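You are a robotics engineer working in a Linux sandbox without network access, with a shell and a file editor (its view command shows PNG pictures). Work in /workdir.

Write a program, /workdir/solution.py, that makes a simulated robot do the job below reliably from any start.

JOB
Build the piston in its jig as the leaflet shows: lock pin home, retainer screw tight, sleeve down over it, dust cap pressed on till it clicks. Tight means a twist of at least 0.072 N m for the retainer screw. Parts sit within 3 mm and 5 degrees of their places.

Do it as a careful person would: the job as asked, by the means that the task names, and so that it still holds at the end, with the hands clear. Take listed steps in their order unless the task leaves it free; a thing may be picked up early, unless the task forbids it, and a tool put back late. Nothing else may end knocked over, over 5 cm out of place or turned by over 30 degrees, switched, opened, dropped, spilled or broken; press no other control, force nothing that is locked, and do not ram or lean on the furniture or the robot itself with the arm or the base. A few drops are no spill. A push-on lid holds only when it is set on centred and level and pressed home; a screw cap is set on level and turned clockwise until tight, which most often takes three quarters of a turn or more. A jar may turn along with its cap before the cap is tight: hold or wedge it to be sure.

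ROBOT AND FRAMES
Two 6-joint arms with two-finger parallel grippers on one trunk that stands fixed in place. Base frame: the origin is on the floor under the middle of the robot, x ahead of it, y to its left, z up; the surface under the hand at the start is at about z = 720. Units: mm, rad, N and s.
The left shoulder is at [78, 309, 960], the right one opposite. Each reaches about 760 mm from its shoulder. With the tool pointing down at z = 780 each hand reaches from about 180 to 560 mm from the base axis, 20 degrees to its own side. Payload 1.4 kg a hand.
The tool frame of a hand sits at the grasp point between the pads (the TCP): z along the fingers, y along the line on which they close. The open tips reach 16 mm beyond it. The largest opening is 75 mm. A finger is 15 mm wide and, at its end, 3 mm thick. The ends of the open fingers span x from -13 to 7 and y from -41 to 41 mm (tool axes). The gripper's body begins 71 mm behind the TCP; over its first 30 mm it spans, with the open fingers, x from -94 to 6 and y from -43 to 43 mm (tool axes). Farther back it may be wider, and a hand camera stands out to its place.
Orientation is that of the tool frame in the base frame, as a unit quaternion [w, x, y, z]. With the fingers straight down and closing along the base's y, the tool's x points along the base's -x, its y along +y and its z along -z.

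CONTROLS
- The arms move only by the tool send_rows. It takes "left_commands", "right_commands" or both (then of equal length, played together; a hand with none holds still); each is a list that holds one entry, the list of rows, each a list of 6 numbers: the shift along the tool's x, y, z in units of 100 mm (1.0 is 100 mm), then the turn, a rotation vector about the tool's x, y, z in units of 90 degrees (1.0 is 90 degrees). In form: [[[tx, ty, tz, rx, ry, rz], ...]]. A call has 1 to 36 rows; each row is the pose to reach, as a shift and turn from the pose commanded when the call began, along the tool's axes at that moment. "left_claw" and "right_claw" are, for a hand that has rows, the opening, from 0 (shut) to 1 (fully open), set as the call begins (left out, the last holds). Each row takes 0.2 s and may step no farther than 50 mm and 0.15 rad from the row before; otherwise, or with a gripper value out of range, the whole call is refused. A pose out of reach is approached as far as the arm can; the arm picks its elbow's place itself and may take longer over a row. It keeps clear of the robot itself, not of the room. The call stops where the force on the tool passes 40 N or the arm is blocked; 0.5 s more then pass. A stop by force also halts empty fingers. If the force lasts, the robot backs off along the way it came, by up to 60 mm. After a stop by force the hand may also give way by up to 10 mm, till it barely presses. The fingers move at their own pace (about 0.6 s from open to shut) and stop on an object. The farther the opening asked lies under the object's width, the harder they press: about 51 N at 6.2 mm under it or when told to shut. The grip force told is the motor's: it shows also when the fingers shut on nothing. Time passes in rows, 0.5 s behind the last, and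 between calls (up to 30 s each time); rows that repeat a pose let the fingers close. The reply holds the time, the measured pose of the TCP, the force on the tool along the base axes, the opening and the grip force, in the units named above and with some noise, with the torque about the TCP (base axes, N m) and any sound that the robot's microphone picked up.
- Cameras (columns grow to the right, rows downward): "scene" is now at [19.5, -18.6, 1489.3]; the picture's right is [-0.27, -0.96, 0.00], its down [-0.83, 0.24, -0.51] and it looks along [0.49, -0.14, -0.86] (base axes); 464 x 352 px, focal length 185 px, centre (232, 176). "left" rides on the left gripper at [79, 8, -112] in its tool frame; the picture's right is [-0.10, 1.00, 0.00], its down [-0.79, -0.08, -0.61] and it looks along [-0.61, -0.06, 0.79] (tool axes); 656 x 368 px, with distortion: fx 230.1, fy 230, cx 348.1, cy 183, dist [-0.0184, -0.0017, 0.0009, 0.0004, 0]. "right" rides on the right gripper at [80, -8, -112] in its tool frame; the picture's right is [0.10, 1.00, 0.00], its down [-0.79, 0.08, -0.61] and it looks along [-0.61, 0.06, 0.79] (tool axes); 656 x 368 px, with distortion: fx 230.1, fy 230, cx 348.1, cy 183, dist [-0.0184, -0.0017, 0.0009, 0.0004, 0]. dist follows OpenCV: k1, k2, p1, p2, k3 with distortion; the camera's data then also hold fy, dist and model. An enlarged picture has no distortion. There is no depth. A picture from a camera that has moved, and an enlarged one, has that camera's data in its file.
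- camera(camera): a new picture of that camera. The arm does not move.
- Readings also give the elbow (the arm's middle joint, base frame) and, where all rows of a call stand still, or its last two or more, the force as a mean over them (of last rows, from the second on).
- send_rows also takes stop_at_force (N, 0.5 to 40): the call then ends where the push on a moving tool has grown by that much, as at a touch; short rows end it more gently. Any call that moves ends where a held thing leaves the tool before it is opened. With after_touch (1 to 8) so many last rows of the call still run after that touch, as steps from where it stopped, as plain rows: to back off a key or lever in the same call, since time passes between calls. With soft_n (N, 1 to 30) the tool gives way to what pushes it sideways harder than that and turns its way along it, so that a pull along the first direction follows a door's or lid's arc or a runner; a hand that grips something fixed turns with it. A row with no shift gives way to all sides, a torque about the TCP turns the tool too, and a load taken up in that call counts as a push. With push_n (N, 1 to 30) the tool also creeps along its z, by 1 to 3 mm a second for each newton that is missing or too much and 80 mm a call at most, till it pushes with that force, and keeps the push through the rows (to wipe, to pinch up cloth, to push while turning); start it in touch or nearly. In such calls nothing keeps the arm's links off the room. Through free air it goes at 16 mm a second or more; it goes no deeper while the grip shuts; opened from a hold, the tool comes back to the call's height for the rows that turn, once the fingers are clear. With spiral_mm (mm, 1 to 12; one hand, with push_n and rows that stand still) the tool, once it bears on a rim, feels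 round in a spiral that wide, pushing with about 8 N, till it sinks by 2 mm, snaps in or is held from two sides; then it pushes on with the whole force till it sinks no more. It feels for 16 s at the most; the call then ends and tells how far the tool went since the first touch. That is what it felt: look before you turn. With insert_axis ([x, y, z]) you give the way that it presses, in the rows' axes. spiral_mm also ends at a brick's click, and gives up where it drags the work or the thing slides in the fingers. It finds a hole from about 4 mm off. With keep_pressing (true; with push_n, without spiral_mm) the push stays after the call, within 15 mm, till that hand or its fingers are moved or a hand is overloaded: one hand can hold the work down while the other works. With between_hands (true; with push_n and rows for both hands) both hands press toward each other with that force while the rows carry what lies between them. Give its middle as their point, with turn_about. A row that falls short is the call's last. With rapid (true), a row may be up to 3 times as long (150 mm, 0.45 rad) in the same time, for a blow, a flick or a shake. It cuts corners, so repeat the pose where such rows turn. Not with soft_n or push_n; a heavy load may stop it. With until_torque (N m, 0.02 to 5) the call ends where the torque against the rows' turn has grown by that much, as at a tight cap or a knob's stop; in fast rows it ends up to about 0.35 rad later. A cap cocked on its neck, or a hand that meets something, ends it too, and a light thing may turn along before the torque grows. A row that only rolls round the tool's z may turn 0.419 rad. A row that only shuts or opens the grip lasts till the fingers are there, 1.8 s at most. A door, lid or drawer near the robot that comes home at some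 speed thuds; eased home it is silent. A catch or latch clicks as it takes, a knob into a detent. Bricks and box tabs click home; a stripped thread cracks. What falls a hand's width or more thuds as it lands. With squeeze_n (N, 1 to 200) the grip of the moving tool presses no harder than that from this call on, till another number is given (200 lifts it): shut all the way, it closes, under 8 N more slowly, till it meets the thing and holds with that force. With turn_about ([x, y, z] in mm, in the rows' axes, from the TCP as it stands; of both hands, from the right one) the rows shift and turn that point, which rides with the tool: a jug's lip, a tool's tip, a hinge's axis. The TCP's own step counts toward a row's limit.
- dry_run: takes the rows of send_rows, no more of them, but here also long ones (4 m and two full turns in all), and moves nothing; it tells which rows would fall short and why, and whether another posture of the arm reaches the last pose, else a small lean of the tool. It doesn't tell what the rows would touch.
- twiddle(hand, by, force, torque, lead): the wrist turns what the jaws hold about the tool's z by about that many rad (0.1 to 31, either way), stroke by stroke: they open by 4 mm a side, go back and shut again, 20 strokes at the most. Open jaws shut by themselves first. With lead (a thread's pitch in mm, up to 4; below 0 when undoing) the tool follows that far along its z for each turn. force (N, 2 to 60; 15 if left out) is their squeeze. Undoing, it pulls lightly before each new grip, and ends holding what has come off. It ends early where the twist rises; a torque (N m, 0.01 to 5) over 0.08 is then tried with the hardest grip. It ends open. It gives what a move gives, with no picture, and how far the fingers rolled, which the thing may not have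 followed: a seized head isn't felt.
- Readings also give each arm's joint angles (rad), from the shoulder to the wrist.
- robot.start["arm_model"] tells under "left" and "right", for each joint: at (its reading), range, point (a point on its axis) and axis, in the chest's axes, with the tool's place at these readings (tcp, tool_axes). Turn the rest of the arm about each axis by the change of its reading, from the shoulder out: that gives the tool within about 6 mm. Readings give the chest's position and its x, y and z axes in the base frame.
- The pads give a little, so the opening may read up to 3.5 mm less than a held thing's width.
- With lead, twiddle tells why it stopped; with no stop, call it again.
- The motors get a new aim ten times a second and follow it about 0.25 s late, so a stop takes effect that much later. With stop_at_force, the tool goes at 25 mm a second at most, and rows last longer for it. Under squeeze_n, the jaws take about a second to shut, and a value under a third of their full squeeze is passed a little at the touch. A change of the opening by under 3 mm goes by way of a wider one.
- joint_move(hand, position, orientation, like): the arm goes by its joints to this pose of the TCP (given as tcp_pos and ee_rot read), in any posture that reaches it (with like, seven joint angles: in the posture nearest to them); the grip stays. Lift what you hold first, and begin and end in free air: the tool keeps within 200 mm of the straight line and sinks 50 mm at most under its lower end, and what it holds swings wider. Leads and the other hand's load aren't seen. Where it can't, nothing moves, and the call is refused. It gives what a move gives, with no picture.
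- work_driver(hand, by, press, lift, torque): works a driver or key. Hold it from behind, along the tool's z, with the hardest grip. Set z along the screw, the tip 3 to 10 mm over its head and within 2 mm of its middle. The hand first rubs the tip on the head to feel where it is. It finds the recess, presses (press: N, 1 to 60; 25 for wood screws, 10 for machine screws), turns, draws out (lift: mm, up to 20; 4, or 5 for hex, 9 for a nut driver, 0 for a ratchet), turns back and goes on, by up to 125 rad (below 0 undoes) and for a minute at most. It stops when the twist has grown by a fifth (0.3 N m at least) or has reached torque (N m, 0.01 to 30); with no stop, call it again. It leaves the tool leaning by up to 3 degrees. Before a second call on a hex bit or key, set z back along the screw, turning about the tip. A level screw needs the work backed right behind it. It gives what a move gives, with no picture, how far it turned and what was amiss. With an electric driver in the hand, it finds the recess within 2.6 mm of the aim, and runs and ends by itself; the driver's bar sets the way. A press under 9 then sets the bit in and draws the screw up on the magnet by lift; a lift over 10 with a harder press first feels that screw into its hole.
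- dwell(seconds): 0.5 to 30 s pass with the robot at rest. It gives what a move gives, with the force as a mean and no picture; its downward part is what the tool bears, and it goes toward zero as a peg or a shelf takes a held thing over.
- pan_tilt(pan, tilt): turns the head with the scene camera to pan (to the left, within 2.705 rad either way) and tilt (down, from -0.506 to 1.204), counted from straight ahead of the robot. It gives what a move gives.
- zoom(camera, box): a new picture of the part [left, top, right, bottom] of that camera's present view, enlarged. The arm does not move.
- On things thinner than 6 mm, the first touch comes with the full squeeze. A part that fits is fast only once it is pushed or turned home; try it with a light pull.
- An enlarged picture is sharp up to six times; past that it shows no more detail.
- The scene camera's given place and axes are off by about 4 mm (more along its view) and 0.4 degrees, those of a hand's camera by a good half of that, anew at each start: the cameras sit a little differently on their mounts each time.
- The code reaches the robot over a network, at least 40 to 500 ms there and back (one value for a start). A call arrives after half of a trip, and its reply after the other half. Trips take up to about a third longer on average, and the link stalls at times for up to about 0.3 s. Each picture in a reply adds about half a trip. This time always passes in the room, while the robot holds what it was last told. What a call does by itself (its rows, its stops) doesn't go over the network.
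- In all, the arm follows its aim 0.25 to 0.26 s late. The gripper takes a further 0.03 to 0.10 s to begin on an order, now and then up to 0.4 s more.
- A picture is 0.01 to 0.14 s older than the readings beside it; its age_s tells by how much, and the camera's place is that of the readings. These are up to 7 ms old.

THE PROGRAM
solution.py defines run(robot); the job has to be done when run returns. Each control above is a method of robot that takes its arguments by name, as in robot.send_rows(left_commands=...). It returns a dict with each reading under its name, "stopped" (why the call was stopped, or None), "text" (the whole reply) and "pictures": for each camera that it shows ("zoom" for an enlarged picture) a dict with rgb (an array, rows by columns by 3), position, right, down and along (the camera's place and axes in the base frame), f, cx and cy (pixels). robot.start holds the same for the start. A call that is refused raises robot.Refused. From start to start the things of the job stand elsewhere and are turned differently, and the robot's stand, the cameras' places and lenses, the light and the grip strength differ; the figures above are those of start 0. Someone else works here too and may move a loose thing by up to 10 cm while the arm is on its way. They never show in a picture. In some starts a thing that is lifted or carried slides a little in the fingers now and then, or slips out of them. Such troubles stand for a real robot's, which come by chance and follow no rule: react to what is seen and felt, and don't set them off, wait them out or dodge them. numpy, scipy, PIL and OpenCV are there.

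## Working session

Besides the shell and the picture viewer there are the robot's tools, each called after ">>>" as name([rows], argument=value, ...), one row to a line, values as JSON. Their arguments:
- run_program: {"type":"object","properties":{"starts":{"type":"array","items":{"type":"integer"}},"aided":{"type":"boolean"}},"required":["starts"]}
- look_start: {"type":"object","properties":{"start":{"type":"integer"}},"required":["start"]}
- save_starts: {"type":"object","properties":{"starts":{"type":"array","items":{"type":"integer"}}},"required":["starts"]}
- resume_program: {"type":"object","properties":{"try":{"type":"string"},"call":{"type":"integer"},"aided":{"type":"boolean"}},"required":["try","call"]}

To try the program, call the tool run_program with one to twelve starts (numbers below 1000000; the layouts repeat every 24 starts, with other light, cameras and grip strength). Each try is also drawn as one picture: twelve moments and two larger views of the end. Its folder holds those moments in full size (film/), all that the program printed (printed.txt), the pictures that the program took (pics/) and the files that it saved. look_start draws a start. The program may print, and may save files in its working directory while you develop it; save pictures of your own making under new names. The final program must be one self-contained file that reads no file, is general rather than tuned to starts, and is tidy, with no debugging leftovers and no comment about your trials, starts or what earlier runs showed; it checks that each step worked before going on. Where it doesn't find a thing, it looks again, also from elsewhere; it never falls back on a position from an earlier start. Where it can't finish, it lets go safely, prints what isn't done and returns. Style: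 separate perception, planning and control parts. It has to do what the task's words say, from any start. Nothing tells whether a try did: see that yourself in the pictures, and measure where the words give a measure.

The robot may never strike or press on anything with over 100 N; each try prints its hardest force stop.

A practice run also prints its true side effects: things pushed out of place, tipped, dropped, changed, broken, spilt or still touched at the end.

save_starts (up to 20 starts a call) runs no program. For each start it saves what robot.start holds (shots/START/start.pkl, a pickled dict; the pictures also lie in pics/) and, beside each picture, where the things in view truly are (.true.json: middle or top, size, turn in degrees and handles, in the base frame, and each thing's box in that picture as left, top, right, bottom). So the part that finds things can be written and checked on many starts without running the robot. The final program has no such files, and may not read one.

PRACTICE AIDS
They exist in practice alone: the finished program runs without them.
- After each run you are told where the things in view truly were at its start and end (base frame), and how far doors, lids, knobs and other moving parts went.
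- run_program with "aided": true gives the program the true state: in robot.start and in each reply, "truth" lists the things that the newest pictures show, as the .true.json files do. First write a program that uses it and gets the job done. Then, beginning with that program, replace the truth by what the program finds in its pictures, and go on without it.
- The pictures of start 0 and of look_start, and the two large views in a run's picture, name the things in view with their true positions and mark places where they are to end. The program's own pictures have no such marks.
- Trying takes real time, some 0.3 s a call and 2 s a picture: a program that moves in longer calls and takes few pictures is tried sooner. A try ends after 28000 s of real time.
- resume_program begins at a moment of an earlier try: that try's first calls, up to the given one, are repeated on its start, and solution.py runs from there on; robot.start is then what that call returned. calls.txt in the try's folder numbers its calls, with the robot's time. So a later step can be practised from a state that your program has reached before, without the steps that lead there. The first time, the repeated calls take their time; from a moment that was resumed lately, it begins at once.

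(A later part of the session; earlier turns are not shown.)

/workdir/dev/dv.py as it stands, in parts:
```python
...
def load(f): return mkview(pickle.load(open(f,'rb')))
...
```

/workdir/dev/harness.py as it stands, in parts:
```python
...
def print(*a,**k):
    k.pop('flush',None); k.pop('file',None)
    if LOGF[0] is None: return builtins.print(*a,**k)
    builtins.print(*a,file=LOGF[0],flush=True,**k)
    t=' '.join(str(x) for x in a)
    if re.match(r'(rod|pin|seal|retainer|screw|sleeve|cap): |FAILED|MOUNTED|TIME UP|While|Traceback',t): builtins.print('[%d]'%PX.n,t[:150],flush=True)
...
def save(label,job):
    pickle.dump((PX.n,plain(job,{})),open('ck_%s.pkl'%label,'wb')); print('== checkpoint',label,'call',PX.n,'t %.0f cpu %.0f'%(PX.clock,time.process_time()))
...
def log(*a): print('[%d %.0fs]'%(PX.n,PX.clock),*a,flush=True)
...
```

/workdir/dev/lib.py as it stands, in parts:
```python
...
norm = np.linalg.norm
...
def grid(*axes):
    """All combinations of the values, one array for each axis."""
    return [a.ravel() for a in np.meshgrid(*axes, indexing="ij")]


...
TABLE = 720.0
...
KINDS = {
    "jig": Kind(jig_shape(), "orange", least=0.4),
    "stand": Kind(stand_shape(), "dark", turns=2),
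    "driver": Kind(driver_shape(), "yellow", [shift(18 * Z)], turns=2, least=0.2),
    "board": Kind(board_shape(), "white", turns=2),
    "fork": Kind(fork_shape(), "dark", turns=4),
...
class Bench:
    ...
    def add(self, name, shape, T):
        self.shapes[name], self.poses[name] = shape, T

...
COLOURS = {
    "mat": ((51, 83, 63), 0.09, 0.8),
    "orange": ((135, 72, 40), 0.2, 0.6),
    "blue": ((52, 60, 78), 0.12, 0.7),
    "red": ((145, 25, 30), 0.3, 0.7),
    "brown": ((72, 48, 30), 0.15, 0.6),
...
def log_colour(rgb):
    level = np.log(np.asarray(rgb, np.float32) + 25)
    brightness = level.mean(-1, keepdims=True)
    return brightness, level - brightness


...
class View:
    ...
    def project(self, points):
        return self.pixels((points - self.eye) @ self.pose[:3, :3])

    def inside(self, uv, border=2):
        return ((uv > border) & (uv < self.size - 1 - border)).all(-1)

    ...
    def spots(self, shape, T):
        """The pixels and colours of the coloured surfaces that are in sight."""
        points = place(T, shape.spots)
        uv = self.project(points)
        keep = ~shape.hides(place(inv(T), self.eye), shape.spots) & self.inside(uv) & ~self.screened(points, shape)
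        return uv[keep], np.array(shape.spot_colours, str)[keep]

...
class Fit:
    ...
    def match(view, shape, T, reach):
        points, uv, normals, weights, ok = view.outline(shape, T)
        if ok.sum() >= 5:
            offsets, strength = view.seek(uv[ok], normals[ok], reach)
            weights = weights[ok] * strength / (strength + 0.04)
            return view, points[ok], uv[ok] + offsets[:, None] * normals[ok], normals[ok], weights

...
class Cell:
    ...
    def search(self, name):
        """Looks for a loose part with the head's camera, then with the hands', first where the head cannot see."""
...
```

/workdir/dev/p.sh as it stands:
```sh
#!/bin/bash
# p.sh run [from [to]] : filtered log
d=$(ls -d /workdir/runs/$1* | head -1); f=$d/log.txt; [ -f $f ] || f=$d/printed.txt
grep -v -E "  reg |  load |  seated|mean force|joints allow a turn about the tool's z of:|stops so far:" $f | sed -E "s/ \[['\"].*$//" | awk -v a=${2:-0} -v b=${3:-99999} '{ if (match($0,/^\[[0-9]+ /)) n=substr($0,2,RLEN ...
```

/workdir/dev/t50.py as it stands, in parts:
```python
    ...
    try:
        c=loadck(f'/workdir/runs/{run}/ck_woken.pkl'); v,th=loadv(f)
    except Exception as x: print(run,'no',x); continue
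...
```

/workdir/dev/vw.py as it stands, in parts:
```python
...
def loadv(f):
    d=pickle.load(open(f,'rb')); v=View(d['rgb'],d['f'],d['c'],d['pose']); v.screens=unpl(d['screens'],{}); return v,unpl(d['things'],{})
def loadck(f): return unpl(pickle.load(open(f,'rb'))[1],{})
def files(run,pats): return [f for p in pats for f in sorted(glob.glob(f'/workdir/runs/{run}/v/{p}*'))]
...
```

```bash
cd /workdir; grep -h "survey" runs/033_start*/log.txt | cut -c1-520; cd dev; python3 vw.py 033_start18 '*c55_likely*' -c 1 -s 0.93
```

```text
[12 6s] survey {'jig': [469.0, -2.0, 759.0], 'stand': [554.0, -252.0, 754.0], 'driver': [552.0, -251.0, 842.0], 'board': [329.0, -152.0, 726.0], 'fork': [535.0, 197.0, 757.0], 'rest': [421.0, 157.0, 722.0], 'cap': [588.0, 19.0, 729.0], 'sleeve': [468.0, 298.0, 746.0], 'seal': [332.0, -127.0, 745.0], 'retainer': [325.0, -207.0, 745.0], 'pin': [334.0, 63.0, 730.0], 'screw': [536.0, 134.0, 727.0]}
[12 4s] survey {'jig': [464.0, -104.0, 759.0], 'stand': [549.0, -354.0, 754.0], 'driver': [547.0, -353.0, 842.0], 'board': [313.0, -282.0, 726.0], 'fork': [530.0, 95.0, 757.0], 'rest': [417.0, 55.0, 721.0], 'cap': [492.0, 220.0, 729.0], 'sleeve': [347.0, -20.0, 746.0], 'seal': [324.0, -260.0, 745.0], 'retainer': [287.0, -331.0, 745.0], 'pin': [350.0, 166.0, 729.0], 'rod': [566.0, 36.0, 741.0], 'screw': [447.0, -352.0, 727.0]}
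[12 5s] survey {'jig': [455.0, -0.0, 759.0], 'stand': [539.0, -249.0, 755.0], 'driver': [537.0, -249.0, 842.0], 'board': [366.0, -244.0, 726.0], 'fork': [522.0, 199.0, 757.0], 'rest': [408.0, 159.0, 721.0], 'cap': [480.0, 363.0, 729.0], 'sleeve': [608.0, 82.0, 746.0], 'seal': [362.0, -219.0, 745.0], 'retainer': [375.0, -297.0, 745.0], 'pin': [326.0, 24.0, 730.0], 'rod': [545.0, 38.0, 741.0], 'screw': [511.0, -138.0, 727.0]}
[12 5s] survey {'jig': [469.0, 3.0, 761.0], 'stand': [555.0, -248.0, 755.0], 'driver': [554.0, -248.0, 842.0], 'board': [353.0, -245.0, 726.0], 'fork': [536.0, 203.0, 757.0], 'rest': [422.0, 163.0, 722.0], 'cap': [600.0, 23.0, 729.0], 'sleeve': [529.0, 368.0, 746.0], 'seal': [367.0, -225.0, 745.0], 'retainer': [318.0, -288.0, 745.0], 'pin': [472.0, 116.0, 729.0], 'rod': [517.0, -123.0, 741.0], 'screw': [337.0, 174.0, 727.0]}
[12 5s] survey {'jig': [459.0, -101.0, 760.0], 'stand': [546.0, -352.0, 755.0], 'driver': [545.0, -351.0, 842.0], 'board': [324.0, -279.0, 727.0], 'fork': [525.0, 99.0, 757.0], 'rest': [413.0, 59.0, 722.0], 'cap': [667.0, 219.0, 729.0], 'seal': [336.0, -257.0, 745.0], 'pin': [304.0, 221.0, 730.0], 'rod': [575.0, -191.0, 741.0], 'screw': [387.0, -0.0, 727.0]}
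[12 6s] survey {'jig': [515.0, -156.0, 760.0], 'stand': [601.0, -407.0, 755.0], 'driver': [600.0, -406.0, 843.0], 'board': [448.0, -351.0, 726.0], 'fork': [582.0, 44.0, 757.0], 'rest': [466.0, 5.0, 722.0], 'cap': [499.0, 237.0, 729.0], 'sleeve': [396.0, -41.0, 746.0], 'seal': [444.0, -326.0, 745.0], 'retainer': [456.0, -406.0, 745.0], 'pin': [416.0, 129.0, 730.0], 'rod': [626.0, -64.0, 741.0], 'screw': [357.0, -384.0, 727.0]}
001_c55_likely_rod.pkl 
```

View /tmp/a.png

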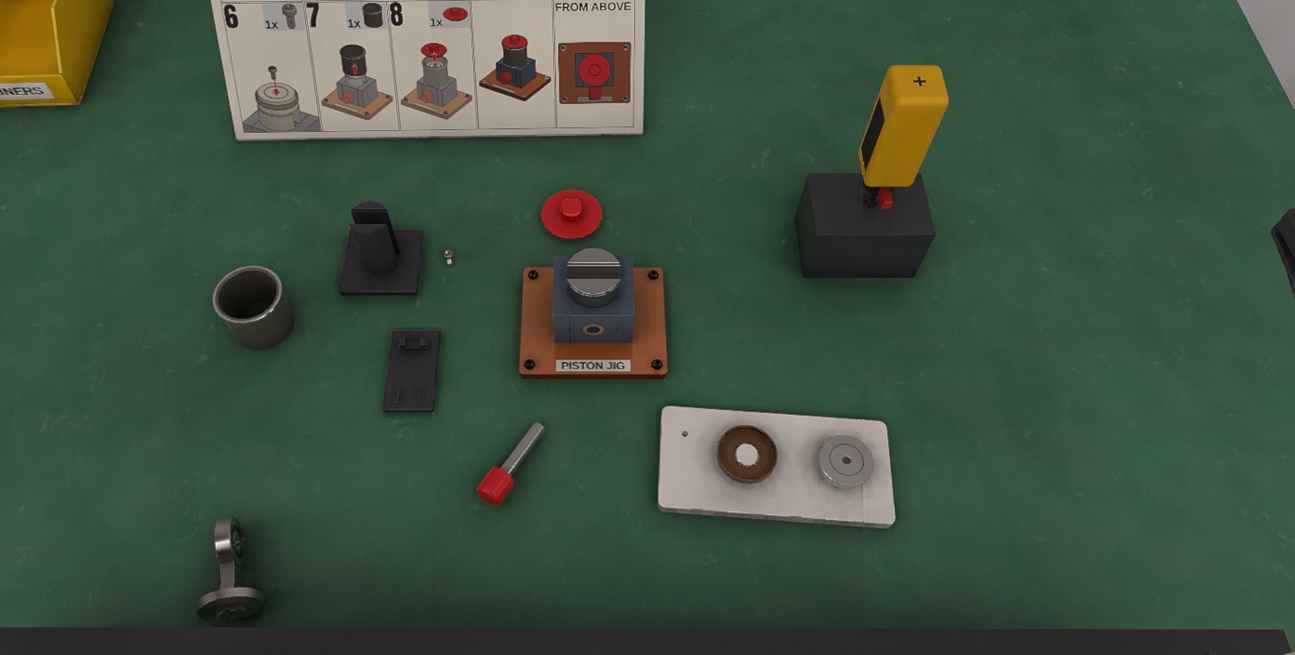

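```bash
cd /workdir; W=200 X="line_up|lean|line [lr]|advance|jaws" dev/p.sh 033_start22 0 520 | cut -c1-190; ls runs/033_start22/pics | head -20;  ls runs/033_start22/v | grep -E "likely|search"
```

```text
[12 5s] survey {'jig': [459.0, -101.0, 760.0], 'stand': [546.0, -352.0, 755.0], 'driver': [545.0, -351.0, 842.0], 'board': [324.0, -279.0, 727.0], 'fork': [525.0, 99.0, 757.0], 'rest': [413.
== checkpoint woken call 48 t 138 cpu 26
[48 138s] choose rod right hold 0 LAY cost 6.6 spare 17 skew 0 tilt 26 slope 0 | tilt 26 slope 0
[50 147s] examine rod right  0.52 at [ 580.21 -195.29  741.18] [ 0.33 -0.94  0.07] moved [ 5.67 -3.95  0.  ] turn [ 1.27 -1.95 -0.07] dz 0.0 scores [0.52 0.49 0.24 0.2  0.28]
[53 154s] refine rod score 0.41 seen 1.00 moved [-1.1   1.57  0.  ] turn [ 0.14 -0.09 -0.01] dz 1.8
[65 187s] choose rod left hold 0 seat cost 3.9 spare 17 skew 0 tilt -37 slope 0 | tilt 48 slope 0
[68 199s] examine rod left  None at [300.   100.   741.38] [0.5  0.86 0.08] moved [0. 0. 0.] turn [0. 0. 0.] dz 0.2 scores [0.21 0.25 0.23 0.22 0.22]
[75 208s] likely rod [[348.0, 115.0, 750.0], [321.0, 124.0, 736.0]]
[78 226s] examine rod right {'fallen': True} None at [348.33 115.49 750.42] [ 0.85 -0.51  0.13] moved [0. 0. 0.] turn [0. 0. 0.] dz -0.0 scores [0.26 0.24 0.26 0.25 0.25 0.26 0.26 0.24]
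[80 240s] examine rod right {'fallen': True} None at [321.07 124.48 735.83] [-0.93 -0.25  0.27] moved [0. 0. 0.] turn [0. 0. 0.] dz 1.1 scores [0.27 0.25 0.25 0.24 0.26 0.21 0.27 0.24]
[83 260s] likely rod [[314.0, 112.0, 747.0], [346.0, 100.0, 751.0], [285.0, 226.0, 750.0], [296.0, 272.0, 741.0], [196.0, 343.0, 753.0]]
[85 282s] examine rod left {'fallen': True} 0.49 at [303.84 120.33 757.11] [ 0.45 -0.15  0.88] moved [-10.04   8.74   9.7 ] turn [ 74.38  23.34 -69.7 ] dz 0.5 scores [0.3  0.25 0.26 0.27 0.2
[85 282s] choose rod left hold 0 seat cost 2.4 spare 17 skew 0 tilt 6 slope 4 | tilt 32 slope 0
[87 296s] examine rod left  0.48 at [304.28 121.42 757.11] [ 0.43 -0.16  0.89] moved [0.44 1.09 0.  ] turn [ 4.35 -2.07  7.2 ] dz 2.5 scores [0.48 0.28 0.23 0.21 0.25]
[87 296s] choose rod left hold 0 seat cost 2.6 spare 17 skew 0 tilt 6 slope 4 | tilt 32 slope 0
[89 301s] examine rod left  0.48 at [303.54 121.5  757.11] [ 0.44 -0.16  0.88] moved [-0.74  0.08  0.  ] turn [1.08 0.14 2.08] dz -0.7 scores [0.48 0.27 0.24 0.23 0.23]
[92 308s] refine rod score 0.53 seen 1.00 moved [ 0.73 -0.1   0.  ] turn [ 0.09 -0.13  0.26] dz 0.7
[102 335s] measure rod tip [ 1.97  3.81 78.54] axis [-0.56 -0.72] spin 0.5
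[113 356s] measure rod tip [ 0.72 -0.12 66.81] axis [0.03 0.29] spin 0.3
[121 372s] measure rod tip [ 2.33 -1.14 70.86] axis [-1.07  1.1 ] spin 0.5
[128 382s] measure rod tip [ 5.37 -3.54 68.96] axis [-1.37  1.38] spin 0.3
[134 392s] measure rod tip [ 3.94 -1.86 84.57] axis [-0.99  0.93] spin 0.0
[148 423s] measure rod tip [ 1.98 -2.7  71.88] axis [-0.87  1.  ] spin -0.1
[156 437s] measure rod tip [ 1.9  -1.59 69.57] axis [-0.64  0.97] spin -0.1
[163 447s] measure rod tip [ 4.41 -3.5  67.21] axis [-1.25  1.3 ] spin 0.1
[170 464s] measure rod tip [ 3.94 -2.77 79.98] axis [-0.96  1.05] spin -0.0
[176 474s] measure rod tip [ 1.21 -1.19 70.79] axis [0.16 0.17] spin 0.2
[183 483s] measure rod tip [ 3.   -3.16 65.63] axis [0.3  0.37] spin 0.1
[189 488s] measure rod tip [ 2.59 -0.36 71.53] axis [-0.11  0.14] spin 0.6
[199 506s] measure rod tip [-0.09 -1.58 68.37] axis [-0.41  0.17] spin -0.2
[213 533s] measure rod tip [ 2.84 -1.58 69.36] axis [-1.34  0.9 ] spin -0.1
[224 556s] measure rod tip [ 2.15 -1.12 68.27] axis [-0.92  0.47] spin -0.3
[231 563s] measure rod tip [ 2.46 -1.65 64.6 ] axis [-0.75  0.38] spin -0.2
[238 581s] measure rod tip [ 2.74 -3.03 78.15] axis [-0.42  1.06] spin -0.7
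[248 601s] measure rod tip [ 1.87 -1.   69.05] axis [-0.16  0.75] spin -1.2
[258 621s] measure rod tip [ 1.44 -2.36 71.11] axis [-0.22  1.38] spin -0.4
[265 633s] measure rod tip [ 5.36 -5.54 72.02] axis [-0.85  1.91] spin -0.3
[271 643s] measure rod tip [ 3.16 -2.96 87.2 ] axis [-1.02  0.79] spin -0.0
[279 660s] measure rod tip [ 1.32 -1.63 69.14] axis [-0.12 -0.21] spin -0.1
[286 676s] feed None left -1.8
[291 677s] measure rod tip [ 1.34 -0.4   8.  ] axis [-0.34 -0.03] spin 0.0
[298 686s] inspect rod score 0.46 edges 0.59 worst 0.59 col 0.98 [-0.52  0.79 -0.03 -0.03 -0.65  0.02] misfit [-0.03  0.94  0.65]
== checkpoint rod call 298 t 686 cpu 197
== real 814
[298 686s] choose pin left hold 0 seat cost 4.4 spare 18 skew 0 tilt 9 slope 0 | tilt 14 slope 0
[302 704s] examine pin left  0.45 at [305.05 223.11 729.52] [ 0.49 -0.87 -0.1 ] moved [0.75 2.55 0.  ] turn [-0.03 -0.02 -0.13] dz -1.1 scores [0.45 0.44]
[305 710s] refine pin score 0.48 seen 1.00 moved [-0.04 -0.18  0.  ] turn [0.31 0.16 0.12] dz 0.9
[316 750s] measure pin tip [ -1.98   0.37 -72.1 ] axis [-1.24  0.49] spin 0.0
[325 766s] measure pin tip [ -0.13  -3.26 -62.03] axis [-1.51  0.79] spin -1.0
[332 776s] measure pin tip [  0.04  -2.95 -59.69] axis [ 0.61 -0.24] spin -1.4
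[337 783s] measure pin tip [  1.27  -4.05 -60.62] axis [ 1.79 -0.73] spin -2.0
[343 800s] feed None left -1.8
[348 801s] measure pin tip [ -2.44  -0.27 -20.16] axis [-1.03 -0.71] spin 0.3
[355 812s] inspect pin score 0.39 edges 0.45 worst 0.45 col 0.92 [  1.22   0.62 -20.58   1.54  -3.16   0.28] misfit [20.58  1.37  3.51]
[355 812s] push left cost 7.2 z [ 0.8  -0.02 -0.6 ] y [0.53 0.48 0.7 ] lever [1.51]
pin: no free way for the left arm
[363 844s] inspect pin score 0.36 edges 0.43 worst 0.39 col 0.89 [  1.35   1.27 -20.62  -0.21  -0.26   0.23] misfit [20.62  1.85  0.33]
[363 844s] push left cost 6.7 z [ 0.77 -0.21 -0.6 ] y [0.55 0.7  0.46] lever [1.51]
[384 905s] feed None left 1.2
[391 916s] inspect pin score 0.39 edges 0.48 worst 0.47 col 0.88 [ 0.32 -0.44 -0.04  2.47 -0.95  0.24] misfit [0.04 0.55 2.65]
== checkpoint pin call 391 t 916 cpu 257
== real 1050
[391 916s] choose seal right hold 0 seat cost 2.0 spare 17 skew 0 tilt 10 slope 0 | tilt 10 slope 0
[394 930s] examine seal right  0.77 at [ 334.73 -256.54  745.47] [-0.  0.  1.] moved [-0.97  0.1   0.  ] turn [ 0.01 -0.1  -0.04] dz -1.0 scores [0.77]
[397 936s] refine seal score 0.79 seen 1.00 moved [ 0.25 -0.03  0.  ] turn [ 0.06 -0.08  0.  ] dz 1.1
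[408 962s] measure seal tip [ 2.58  3.76 20.13] axis [-0.84 -0.83] spin 10.1
[416 975s] measure seal tip [ 0.8   1.31 11.1 ] axis [0.  0.2] spin 10.2
[422 985s] measure seal tip [1.02 1.37 8.83] axis [0.19 0.37] spin 10.3
[425 996s] feed None left 0.3
[430 997s] measure seal tip [0.01 0.67 0.26] axis [-1.1  -0.42] spin 9.9
[437 1009s] inspect seal score 0.62 edges 0.65 worst 0.63 col 0.95 [ 0.28  0.66  0.02  0.05 -0.25  8.53] misfit [0.02 0.71 0.25]
== checkpoint seal call 437 t 1009 cpu 280
== real 1131
[445 1022s] likely retainer [[335.0, -259.0, 735.0]]
[448 1034s] examine retainer right {'fallen': True} None at [ 335.43 -258.63  735.31] [-0.  0. -1.] moved [0. 0. 0.] turn [0. 0. 0.] dz 0.8 scores [np.float64(0.14) None None np.float64(0.17
[450 1043s] likely retainer [[296.0, -327.0, 744.0]]
[452 1050s] examine retainer right {'fallen': True} 0.6 at [ 296.63 -328.15  744.95] [-0.  0.  1.] moved [ 0.74 -1.09  0.6 ] turn [ 0.12 -0.11 -0.92] dz 1.3 scores [np.float64(0.6) None None
[452 1050s] choose retainer right hold 0 seat cost 2.8 spare 18 skew 0 tilt 10 slope 0 | tilt 10 slope 0
[454 1059s] examine retainer right  0.68 at [ 297.03 -328.24  744.95] [-0.  0.  1.] moved [ 0.4  -0.09  0.  ] turn [ 0.03 -0.01  0.02] dz 0.2 scores [0.68]
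[457 1065s] refine retainer score 0.70 seen 1.00 moved [ 0.21 -0.87  0.  ] turn [-0.15  0.06 -0.  ] dz 1.3
[472 1103s] measure retainer tip [ 4.57 -0.74 19.97] axis [-0.38 -0.38] spin 79.3
[484 1125s] measure retainer tip [ 2.47  1.26 10.43] axis [-0.04 -0.53] spin 79.7
[485 1130s] feed None left 0.4
[490 1131s] measure retainer tip [-0.26  0.65  3.11] axis [ 1.09 -0.29] spin 79.8
[497 1140s] inspect retainer score 0.54 edges 0.65 worst 0.57 col 0.79 [ 0.43  0.5   0.62  0.16  0.78 79.78] misfit [0.62 0.66 0.74]
== checkpoint retainer call 497 t 1140 cpu 311
== real 1239
[497 1140s] choose screw right hold 0 seat cost 2.9 spare 18 skew 0 tilt 20 slope 0 | tilt 19 slope 0
[501 1157s] examine screw right  0.71 at [387.81   0.82 727.47] [-0. -0.  1.] moved [0.46 0.85 0.  ] turn [-0.03 -0.08  0.  ] dz 1.8 scores [0.71]
[504 1162s] refine screw score 0.78 seen 1.00 moved [-1.94  1.28  0.  ] turn [-0.2  -0.27 -0.  ] dz 0.2
[514 1180s] measure screw tip [-0.95 -2.9  28.11] axis [1.09 1.01] spin -100.1
000_left.json
000_left.png
000_right.json
000_right.png
000_scene.json
000_scene.png
002_zoom.json
002_zoom.png
004_zoom.json
004_zoom.png
006_scene.json
006_scene.png
007_zoom.json
007_zoom.png
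008_zoom.json
008_zoom.png
009_zoom.json
009_zoom.png
010_zoom.json
010_zoom.png
006_c75_likely_rod.pkl
009_c83_likely_rod.pkl
169_c445_likely_retainer.pkl
171_c450_likely_retainer.pkl
237_c720_likely_sleeve.pkl
```

```bash
cd /workdir/dev; cat > t51.py <<'EOF'
"""saves the first overview of every run as a view with its truth"""
from vw import *
import re,os,json
os.makedirs('/tmp/ov',exist_ok=True)
for d in sorted(glob.glob('/workdir/runs/0*')):
    f=d+'/ck_woken.pkl'
    if not os.path.exists(f): continue
    try: c=loadck(f); v=c.eyes.first_view
    except Exception as x: print(d,'no',repr(x)[:60]); continue
    s=int(d.split('start')[-1])
    pickle.dump(dict(rgb=v.rgb,f=v.focal,c=v.centre+.5,pose=v.pose,arms=[(a.tool) for a in c.arms]),open('/tmp/ov/%d.pkl'%s,'wb')); print(s,end=' ')
EOF
python3 t51.py; python3 - <<'EOF'
import pickle
from PIL import Image
d=pickle.load(open('/tmp/ov/22.pkl','rb')); im=Image.fromarray(d['rgb']); print(im.size); im.resize((1295,int(im.height*1295/im.width))).save('/tmp/a.png')
EOF
ls /workdir/shots; ls /workdir/runs/033_start22/*.txt; head -c 1500 /workdir/runs/033_start22/printed.txt
```

```text
/workdir/runs/018_start0 no AttributeError("'Eyes' object has no attribute 'first_view'"
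/workdir/runs/019_start4 no AttributeError("'Eyes' object has no attribute 'first_view'"
/workdir/runs/020_start0 no AttributeError("'Eyes' object has no attribute 'first_view'"
/workdir/runs/022_start0 no AttributeError("'Eyes' object has no attribute 'first_view'"
/workdir/runs/023_start0 no AttributeError("'Eyes' object has no attribute 'first_view'"
/workdir/runs/026_start0 no AttributeError("'Eyes' object has no attribute 'first_view'"
/workdir/runs/026_start3 no AttributeError("'Eyes' object has no attribute 'first_view'"
/workdir/runs/026_start6 no AttributeError("'Eyes' object has no attribute 'first_view'"
/workdir/runs/026_start9 no AttributeError("'Eyes' object has no attribute 'first_view'"
/workdir/runs/027_start1 no AttributeError("'Eyes' object has no attribute 'first_view'"
/workdir/runs/027_start10 no AttributeError("'Eyes' object has no attribute 'first_view'"
/workdir/runs/027_start4 no AttributeError("'Eyes' object has no attribute 'first_view'"
/workdir/runs/027_start9 no AttributeError("'Eyes' object has no attribute 'first_view'"
/workdir/runs/028_start1 no AttributeError("'Eyes' object has no attribute 'first_view'"
/workdir/runs/028_start10 no AttributeError("'Eyes' object has no attribute 'first_view'"
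/workdir/runs/028_start2 no AttributeError("'Eyes' object has no attribute 'first_view'"
/workdir/runs/028_start4 no AttributeError("'Eyes' object has no attribute 'first_view'"
25 26 27 29 30 31 32 35 48 49 52 55 57 58 12 13 14 15 16 17 18 19 20 21 22 23 (1392, 704)
0
1
10
11
2
24
25
3
4
5
6
7
8
9
/workdir/runs/033_start22/calls.txt
/workdir/runs/033_start22/lag.txt
/workdir/runs/033_start22/log.txt
/workdir/runs/033_start22/printed.txt
[357] pin: no free way for the left arm
[884] MOUNTED ['jig', 'rod', 'pin', 'seal', 'retainer', 'screw', 'sleeve', 'cap'] t 2054
```

View /tmp/a.png

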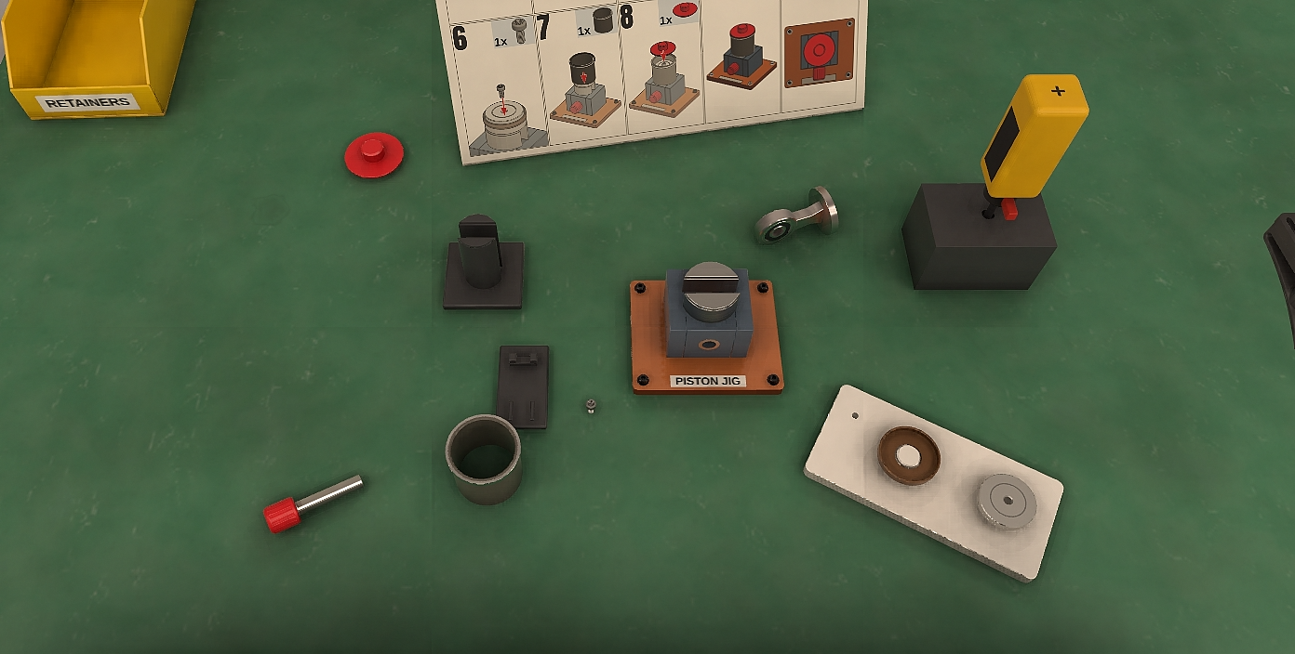

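```bash
cd /workdir/dev; cat > t52.py <<'EOF'
from vw import *
import os
rows=[]
for d in sorted(glob.glob('/workdir/runs/03[0-3]*')):
    c=loadck(d+'/ck_woken.pkl'); v=c.eyes.first_view; P=c.eyes.first_poses; s=int(d.split('start')[-1])
    x,y=grid(np.arange(250,600,10.),np.arange(-400,350,10.)); uv=v.project(np.c_[x,y,0*x+TABLE]); uv=uv[v.inside(uv)].round().astype(int)
    mat=np.median(v.rgb[uv[:,1],uv[:,0]],0); out={'mat':mat}
    for n,col in (('board','white'),('retainer','grey'),('sleeve','dark'),('stand','dark'),('jig','orange'),('jig','blue'),('seal','brown'),('cap','red'),('driver','yellow')):
        if n in P:
            v.screens=[(KINDS[k].shape,T) for k,T in P.items() if k in KINDS]
            uv,cs=v.spots(KINDS[n].shape,P[n]); uv=uv[cs==col].round().astype(int)
            out[n+col]=np.median(v.rgb[uv[:,1],uv[:,0]],0)
    rows.append((s,out))
    print(s,' '.join('%s %s'%(k[:3],x.astype(int).tolist()) for k,x in list(out.items())[:5]))
for k in rows[0][1]:
    A=np.array([o[k] for s,o in rows if k in o]); M=np.array([o['mat'] for s,o in rows if k in o])
    b,h=log_colour(A); g=np.array(COLOURS['mat'][0])/M
    b2,h2=log_colour(A*g); g3=g/np.exp(np.log(g).mean(1,keepdims=True)); b3,h3=log_colour(A*g3)
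    print(k,'mean',np.exp(np.log(A).mean(0)).round(),'sd b %.3f h %.3f'%(b.std(),norm(h.std(0))),'| balanced',np.exp(np.log(A*g).mean(0)).round(),'sd b %.3f h %.3f'%(b2.std(),norm(h2.std(0))))
EOF
python3 t52.py
```

```text
25 mat [52, 84, 68] boa [105, 110, 110] ret [113, 115, 120] sle [42, 51, 45] sta [36, 40, 41]
26 mat [45, 79, 64] boa [80, 92, 91] ret [105, 113, 118] sle [38, 46, 41] sta [33, 39, 40]
27 mat [57, 86, 65] boa [102, 101, 93] ret [124, 118, 114] sle [46, 52, 42] sta [41, 43, 38]
29 mat [50, 85, 70] boa [104, 114, 116] ret [115, 121, 128] sle [43, 53, 47] sta [37, 38, 38]
30 mat [53, 84, 64] boa [88, 91, 85] ret [123, 121, 119] sle [43, 47, 38] sta [36, 40, 37]
31 mat [53, 82, 59] boa [115, 115, 101] ret [121, 117, 108] sta [36, 38, 35] jig [59, 40, 18]
32 mat [66, 107, 88] boa [126, 134, 133] ret [146, 149, 155] sle [51, 60, 53] sta [50, 53, 56]
35 mat [52, 82, 63] boa [117, 114, 110] ret [117, 117, 114] sle [43, 48, 40] sta [38, 40, 38]
48 mat [58, 93, 74] boa [126, 132, 132] ret [133, 135, 137] sle [44, 54, 46] sta [42, 46, 47]
49 mat [51, 81, 61] boa [103, 105, 97] ret [112, 111, 109] sle [42, 48, 39] sta [34, 37, 36]
52 mat [51, 76, 56] boa [101, 97, 89] ret [114, 106, 100] sle [41, 45, 35] sta [34, 35, 31]
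55 mat [54, 86, 67] boa [85, 92, 85] ret [123, 123, 123] sle [43, 50, 42] sta [36, 39, 38]
57 mat [49, 78, 58] boa [91, 93, 86] ret [111, 110, 105] sle [38, 43, 33] sta [32, 36, 33]
58 mat [51, 82, 65] boa [94, 99, 96] ret [113, 115, 116] sle [39, 47, 40] sta [34, 41, 38]
12 mat [52, 83, 65] boa [90, 93, 89] ret [119, 119, 120] sle [41, 51, 43] sta [40, 43, 42]
13 mat [63, 97, 70] boa [125, 128, 112] ret [140, 136, 126] sta [40, 44, 41] jig [67, 37, 17]
14 mat [50, 82, 64] boa [101, 106, 102] ret [114, 117, 116] sle [41, 48, 42] sta [37, 40, 38]
15 mat [58, 92, 70] boa [139, 136, 129] ret [134, 133, 130] sle [52, 56, 46] sta [39, 43, 41]
16 mat [63, 96, 73] boa [94, 93, 85] ret [142, 138, 135] sle [49, 58, 46] sta [41, 44, 42]
17 mat [58, 92, 70] boa [166, 164, 159] ret [130, 130, 126] sle [50, 60, 50] sta [37, 44, 40]
18 mat [51, 78, 59] boa [89, 91, 83] ret [120, 113, 109] sle [42, 45, 36] sta [33, 37, 33]
19 mat [61, 98, 75] boa [85, 89, 83] ret [140, 142, 139] sle [54, 63, 53] sta [40, 47, 43]
20 mat [49, 78, 58] boa [94, 96, 88] ret [112, 109, 106] sle [41, 44, 35] sta [32, 37, 33]
21 mat [53, 83, 64] boa [145, 142, 138] ret [117, 115, 113] sle [42, 48, 39] sta [35, 40, 36]
22 mat [64, 92, 64] boa [129, 121, 104] sta [43, 43, 37] jig [69, 34, 15] jig [66, 58, 49]
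23 mat [50, 78, 59] boa [93, 92, 85] ret [113, 110, 107] sle [41, 47, 38] sta [33, 36, 34]
mat mean [54. 86. 66.] sd b 0.064 h 0.038 | balanced [51. 83. 63.] sd b 0.000 h 0.000
boardwhite mean [105. 108. 101.] sd b 0.142 h 0.045 | balanced [ 99. 104.  97.] sd b 0.124 h 0.014
retainergrey mean [122. 121. 119.] sd b 0.074 h 0.037 | balanced [115. 118. 114.] sd b 0.015 h 0.007
sleevedark mean [44. 50. 42.] sd b 0.068 h 0.036 | balanced [42. 49. 40.] sd b 0.026 h 0.021
standdark mean [37. 41. 39.] sd b 0.062 h 0.034 | balanced [35. 40. 37.] sd b 0.023 h 0.023
jigorange mean [59. 44. 26.] sd b 0.117 h 0.127 | balanced [55. 43. 25.] sd b 0.114 h 0.108
jigblue mean [55. 54. 56.] sd b 0.071 h 0.058 | balanced [52. 52. 53.] sd b 0.030 h 0.047
sealbrown mean [75. 54. 37.] sd b 0.068 h 0.039 | balanced [71. 52. 35.] sd b 0.027 h 0.016
capred mean [137.  34.  36.] sd b 0.071 h 0.048 | balanced [129.  33.  35.] sd b 0.019 h 0.026
driveryellow mean [152. 115.  17.] sd b 0.065 h 0.055 | balanced [143. 112.  16.] sd b 0.020 h 0.032
```

```bash
cd /workdir/dev; cat > t53.py <<'EOF'
from vw import *
import os
def gains(rgb):
    green=log_colour(rgb)[1][...,1]>0.12
    g=np.divide(COLOURS['mat'][0],np.median(rgb[green],0)); return g/g.mean(),green.mean()
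R={}
for d in sorted(glob.glob('/workdir/runs/03[0-3]*')):
    s=int(d.split('start')[-1]); G={c:gains(np.array(Image.open(f'{d}/pics/000_{c}.png').convert('RGB'))) for c in ('scene','left','right')}
    print(s,' '.join('%s %.2f'%(g.round(2),m) for g,m in G.values()))
    c=loadck(d+'/ck_woken.pkl'); v=c.eyes.first_view; P=c.eyes.first_poses
    todo=[('scene',v,n,P[n]) for n in ('retainer','seal','sleeve','cap') if n in P]
    for n in ('retainer','seal','sleeve','cap'):
        for f in files(d.split('/')[-1],['*_ex_%s_'%n])[:1]:
            w,th=loadv(f); todo.append(({'l':'left','r':'right'}[f[-5]],w,n,th[0][1]))
    for cam,w,n,T in todo:
        w.screens=[]; uv,cs=w.spots(KINDS[n].shape,T); uv=uv.round().astype(int); x=np.median(w.rgb[uv[:,1],uv[:,0]],0)
        R.setdefault((cam=='scene',n),[]).append((x,x*G[cam][0]))
        m=w.rgb[log_colour(w.rgb)[1][...,1]>0.12]
        if len(m)>2000: x=np.median(m,0); R.setdefault((cam=='scene','mat'),[]).append((x,x*G[cam][0]))
for k,A in sorted(R.items()):
    A=np.array(A); print(k,len(A),*['mean %s sd b %.3f h %.3f |'%(A[:,i].mean(0).round(),log_colour(A[:,i])[0].std(),norm(log_colour(A[:,i])[1].std(0))) for i in (0,1)])
EOF
python3 t53.py
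```

```text
25 [1.03 1.01 0.96] 0.32 [1.   1.03 0.97] 0.39 [0.99 1.01 1.  ] 0.37
26 [1.07 0.99 0.93] 0.16 [1.03 1.02 0.95] 0.58 [1.02 0.98 1.  ] 0.60
27 [0.94 1.02 1.03] 0.17 [0.96 1.04 1.  ] 0.57 [0.99 1.03 0.98] 0.54
29 [1.05 1.01 0.95] 0.20 [1.01 1.02 0.97] 0.41 [1.   1.01 0.99] 0.55
30 [0.98 1.01 1.  ] 0.13 [0.95 1.02 1.02] 0.52 [0.98 1.02 1.  ] 0.57
31 [0.94 1.   1.06] 0.14 [0.95 1.04 1.  ] 0.56 [0.96 1.   1.04] 0.62
32 [1.02 1.02 0.95] 0.13 [1.   1.03 0.97] 0.59 [1.   1.03 0.97] 0.55
35 [0.98 1.   1.02] 0.23 [0.99 1.01 1.  ] 0.37 [0.94 1.02 1.03] 0.48
48 [1.   1.01 0.98] 0.23 [0.99 1.02 0.99] 0.45 [0.88 1.04 1.08] 0.54
49 [0.98 1.01 1.01] 0.20 [0.92 1.01 1.06] 0.39 [0.93 1.03 1.04] 0.40
52 [0.92 1.02 1.06] 0.20 [0.99 1.01 0.99] 0.50 [1.   1.02 0.97] 0.59
55 [0.99 1.02 1.  ] 0.13 [0.99 1.02 0.99] 0.57 [0.99 1.03 0.98] 0.61
57 [0.98 0.99 1.03] 0.17 [1.01 1.   0.99] 0.42 [1.   1.01 0.99] 0.57
58 [1.02 1.   0.97] 0.27 [0.94 1.03 1.03] 0.56 [0.95 1.02 1.03] 0.47
12 [0.99 1.02 1.  ] 0.17 [1.01 1.01 0.98] 0.44 [0.97 1.04 0.99] 0.57
13 [0.95 1.   1.05] 0.14 [0.91 1.02 1.08] 0.57 [0.89 1.01 1.1 ] 0.56
14 [1.01 1.01 0.99] 0.13 [0.99 1.01 0.99] 0.55 [0.94 1.03 1.03] 0.58
15 [0.99 1.   1.01] 0.13 [1.   1.   0.99] 0.60 [1.   1.01 0.99] 0.55
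16 [0.97 1.01 1.02] 0.24 [0.97 1.03 1.  ] 0.44 [0.94 1.03 1.04] 0.58
17 [0.99 1.   1.01] 0.14 [1.02 1.   0.98] 0.40 [0.99 1.02 0.99] 0.57
18 [0.96 1.02 1.02] 0.13 [0.94 1.02 1.04] 0.53 [0.95 1.   1.05] 0.57
19 [0.99 1.01 1.  ] 0.17 [0.93 1.01 1.06] 0.57 [0.94 1.02 1.04] 0.50
20 [0.97 1.01 1.03] 0.15 [0.97 1.02 1.01] 0.57 [1.04 1.01 0.94] 0.57
21 [0.99 1.01 1.  ] 0.16 [1.   1.02 0.98] 0.60 [1.02 1.02 0.96] 0.57
22 [0.89 1.   1.1 ] 0.20 [0.9  1.01 1.09] 0.43 [0.88 1.03 1.1 ] 0.60
23 [0.97 1.01 1.02] 0.18 [0.95 1.02 1.03] 0.53 [0.95 1.02 1.03] 0.59
(False, 'cap') 23 mean [141.  34.  35.] sd b 0.068 h 0.071 | mean [137.  34.  36.] sd b 0.068 h 0.049 |
(False, 'mat') 98 mean [52. 82. 62.] sd b 0.083 h 0.042 | mean [50. 83. 63.] sd b 0.083 h 0.016 |
(False, 'retainer') 26 mean [118. 115. 111.] sd b 0.079 h 0.050 | mean [114. 117. 112.] sd b 0.078 h 0.017 |
(False, 'seal') 26 mean [80. 56. 37.] sd b 0.072 h 0.046 | mean [77. 57. 37.] sd b 0.072 h 0.020 |
(False, 'sleeve') 23 mean [49. 55. 45.] sd b 0.087 h 0.055 | mean [47. 56. 46.] sd b 0.088 h 0.045 |
(True, 'cap') 26 mean [137.  34.  36.] sd b 0.071 h 0.048 | mean [135.  34.  37.] sd b 0.071 h 0.024 |
(True, 'mat') 100 mean [55. 88. 67.] sd b 0.064 h 0.036 | mean [54. 89. 67.] sd b 0.064 h 0.010 |
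(True, 'retainer') 25 mean [122. 121. 120.] sd b 0.074 h 0.037 | mean [121. 122. 120.] sd b 0.075 h 0.009 |
(True, 'seal') 26 mean [75. 54. 37.] sd b 0.068 h 0.039 | mean [74. 55. 37.] sd b 0.068 h 0.015 |
(True, 'sleeve') 23 mean [44. 51. 42.] sd b 0.068 h 0.036 | mean [43. 51. 42.] sd b 0.068 h 0.022 |
```

```bash
cd /workdir; grep -H -E "\] examine [a-z]+ (left|right)  None" runs/02[6-9]*/printed.txt runs/0[23]*/log.txt 2>/dev/null | sed -E 's/runs\///; s/\/(log|printed).txt//' | cut -c1-120 | awk '{k=$1; sub(/:.*/,"",k); key=k" "$4; if(!(key in s)){s[key]=1; print}}'; grep -H "pick_out" runs/03*/log.txt | cut -c1-150 | head -30
```

```text
028_start2:[984 2836s] examine screw right  None at [283.1   72.4  723.62] [-0.96 -0.25  0.12] moved [0. 0. 0.] turn [0.
028_start2:[1043 3024s] examine cap right  None at [462.53 -27.09 740.1 ] [ 0. -0.  1.] moved [0. 0. 0.] turn [0. 0. 0.]
033_start18:[166 882s] examine rod left  None at [476.52 310.37 735.82] [0.94 0.22 0.25] moved [0. 0. 0.] turn [0. 0. 0.
033_start22:[68 199s] examine rod left  None at [300.   100.   741.38] [0.5  0.86 0.08] moved [0. 0. 0.] turn [0. 0. 0.]
runs/032_start15/log.txt:[402 815s] pick_out sleeve [ 422. -248.  746.] [-0.  0.  1.]
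```

```bash
cd /workdir; for r in runs/03[0-3]*; do python3 - $r <<'EOF'
import sys,re,ast,numpy as np,os
f=sys.argv[1]+'/log.txt'
if not os.path.exists(f): f=sys.argv[1]+'/printed.txt'
S=None;seen=set();out=[];off=[]
for l in open(f):
    m=re.search(r'survey (\{.*\})',l)
    if m and S is None: S=ast.literal_eval(m.group(1))
    m=re.search(r'examine (\w+) \w+ (\{.*\})? ?([\d.]+) at \[(.*?)\]',l)
    if m and m.group(1) not in seen:
        n=m.group(1); seen.add(n); p=np.array(m.group(4).split(),float)
        if n not in S: out.append('%s:missed'%n)
        elif np.hypot(*(p-S[n])[:2])>9: out.append('%s:%s'%(n,(p-S[n])[:2].round()))
print(sys.argv[1][5:],out)
EOF
done
```

```text
030_start25 []
030_start26 []
030_start27 ['sleeve:[-93. -13.]']
030_start29 []
030_start30 []
030_start31 []
030_start32 []
030_start35 []
031_start48 []
031_start49 []
031_start52 []
031_start55 []
031_start57 []
031_start58 []
032_start12 []
032_start13 ['sleeve:missed']
032_start14 []
032_start15 ['sleeve:[-48. -43.]']
032_start16 ['rod:[ 8. 10.]']
032_start17 []
033_start18 ['rod:missed']
033_start19 []
033_start20 []
033_start21 []
033_start22 ['retainer:missed', 'sleeve:missed']
033_start23 []
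```

```bash
cd /workdir; cat > dev/t54.py <<'EOF'
"""per part: seconds, and attempts at entering"""
import sys,re,glob
for d in sorted(sum([glob.glob('/workdir/runs/%s*'%a) for a in sys.argv[1:]],[])):
    t0=0;out=[];n=0;m_=0;st=0;prev=False;pk=0
    for l in open(d+'/log.txt'):
        if ' advance (1.0,)' in l: n+=1
        if '] measure ' in l: m_+=1
        if '] stroke ' in l: st+=1
        if '] refine ' in l: pk+=1
        m=re.match(r'== checkpoint (\w+) call \d+ t (\d+)',l)
        if m:
            t=int(m.group(2)); out.append('%s %4d p%d a%d m%-2d%s'%(m.group(1)[:3],t-t0,pk,n,m_,' s%d'%st if st else '') if m.group(1)!='woken' else '%d'%t); t0=t; n=m_=st=pk=0
    print(d.split('/')[-1][:3],d.split('start')[-1],' | '.join(out))
EOF
python3 dev/t54.py 032 033; W=175 X="lean|line [lr]" dev/p.sh 033_start22 102 190
```

```text
032 12 151 | rod  128 p2 a1 m3  | pin  207 p2 a1 m4  | sea   84 p1 a1 m3  | ret   90 p1 a1 m4  | scr  669 p1 a1 m4  s28 | sle   81 p1 a1 m3  | cap  159 p1 a1 m4 
032 13 142 | rod   96 p1 a1 m4  | pin  178 p1 a1 m4  | sea   76 p1 a1 m4  | ret   82 p1 a1 m5  | scr  554 p1 a1 m3  s19 | sle  217 p1 a1 m5  | cap  155 p1 a1 m4 
032 14 140 | rod  159 p2 a1 m5  | pin  156 p1 a1 m3  | sea   97 p1 a1 m5  | ret   84 p1 a1 m3  | scr  700 p3 a1 m4  s18 | sle   86 p1 a1 m3  | cap  152 p1 a1 m5 
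032 15 151 | rod   87 p1 a1 m5  | pin  357 p1 a3 m15 | sea   88 p1 a1 m4  | ret   82 p1 a1 m3  | scr  727 p3 a1 m4  s19 | sle   97 p1 a1 m4  | cap  143 p1 a1 m3 
032 16 176 | rod  223 p2 a1 m4  | pin  179 p1 a1 m3  | sea  104 p1 a1 m4  | ret  170 p1 a2 m8  | scr  648 p1 a1 m4  s20 | sle  188 p1 a1 m5  | cap  174 p1 a1 m5 
032 17 160 | rod   87 p1 a1 m3  | pin  341 p2 a3 m11 | sea  124 p1 a1 m5  | ret  110 p1 a1 m4  | scr  556 p1 a1 m4  s18 | sle  103 p1 a1 m4  | cap  177 p1 a1 m4 
033 18 161 | rod 1067 p2 a1 m4  | pin  187 p1 a1 m3  | sea  123 p1 a1 m4  | ret  124 p1 a1 m5  | scr  657 p1 a1 m4  s18 | sle  125 p1 a1 m4  | cap  206 p1 a1 m4 
033 19 130 | rod  137 p2 a1 m3  | pin  154 p1 a1 m5  | sea   73 p1 a1 m4  | ret  126 p1 a2 m9  | scr  566 p1 a1 m3  s20 | sle  105 p1 a1 m5  | cap  162 p1 a1 m4 
033 20 137 | rod  115 p2 a1 m3  | pin  153 p1 a1 m3  | sea   91 p1 a1 m5  | ret   71 p1 a1 m3  | scr  522 p1 a1 m3  s18 | sle  134 p1 a1 m5  | cap  153 p1 a1 m4 
033 21 142 | rod  160 p1 a1 m4  | pin  237 p2 a1 m5  | sea   78 p1 a1 m3  | ret   94 p1 a1 m4  | scr  634 p1 a1 m3  s21 | sle  105 p1 a1 m4  | cap  206 p1 a1 m6 
033 22 138 | rod  548 p2 a6 m23 | pin  230 p1 a1 m5  | sea   93 p1 a1 m4  | ret  131 p1 a1 m3  | scr  527 p1 a1 m4  s18 | sle  134 p1 a1 m4  | cap  237 p1 a2 m8 
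033 23 148 | rod  256 p2 a1 m5  | pin  204 p1 a1 m5  | sea  110 p1 a1 m5  | ret   94 p1 a1 m4  | scr  643 p1 a1 m5  s18 | sle  103 p1 a1 m3  | cap  171 p1 a1 m4 
[102 335s] measure rod tip [ 1.97  3.81 78.54] axis [-0.56 -0.72] spin 0.5
[109 356s] line_up True lead 1 miss [ 0.34 -0.06  1.04  0.2  -0.27 -0.66]
[113 356s] measure rod tip [ 0.72 -0.12 66.81] axis [0.03 0.29] spin 0.3
[117 372s] line_up True lead 1 miss [-0.19  0.8   0.24  0.52  0.36 -0.11]
[121 372s] measure rod tip [ 2.33 -1.14 70.86] axis [-1.07  1.1 ] spin 0.5
[121 372s] line_up False lead 1 miss [-1.39  0.05  0.26  0.82  0.7  -0.6 ]
[122 379s] advance (1.0,) off [ 3.87 -2.47  8.71] rot [-1.29 -1.4   0.5 ]
[123 381s] advance (3.0,) off [ 4.44 -2.9   6.05] rot [-1.28 -1.37  0.5 ]
[128 382s] measure rod tip [ 5.37 -3.54 68.96] axis [-1.37  1.38] spin 0.3
[134 392s] measure rod tip [ 3.94 -1.86 84.57] axis [-0.99  0.93] spin 0.0
[144 423s] line_up True lead 1 miss [-1.82 -0.15 -0.05  0.59  0.64  0.11]
[148 423s] measure rod tip [ 1.98 -2.7  71.88] axis [-0.87  1.  ] spin -0.1
[152 437s] line_up True lead 1 miss [-0.29  0.87  0.47  0.87  0.47 -0.16]
[156 437s] measure rod tip [ 1.9  -1.59 69.57] axis [-0.64  0.97] spin -0.1
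[156 437s] line_up False lead 1 miss [-1.1   0.82  0.72  0.68  0.22  0.07]
[157 444s] advance (1.0,) off [ 1.92 -2.46  2.44] rot [-0.87 -0.49 -0.13]
[158 446s] advance (3.0,) off [ 1.27 -3.26  2.46] rot [-0.81 -0.41 -0.2 ]
[163 447s] measure rod tip [ 4.41 -3.5  67.21] axis [-1.25  1.3 ] spin 0.1
[170 464s] measure rod tip [ 3.94 -2.77 79.98] axis [-0.96  1.05] spin -0.0
[172 474s] line_up True lead 1 miss [-0.47 -0.17  0.19  0.11 -0.42 -0.54]
[176 474s] measure rod tip [ 1.21 -1.19 70.79] axis [0.16 0.17] spin 0.2
[176 474s] line_up False lead 1 miss [-0.05  0.16  0.08 -0.22 -0.67 -0.22]
[177 480s] advance (1.0,) off [ 2.57 -2.27  3.93] rot [-0.19  0.03  0.14]
[178 482s] advance (3.0,) off [ 2.8  -2.78  3.03] rot [-0.22  0.    0.13]
[183 483s] measure rod tip [ 3.   -3.16 65.63] axis [0.3  0.37] spin 0.1
[189 488s] measure rod tip [ 2.59 -0.36 71.53] axis [-0.11  0.14] spin 0.6
```

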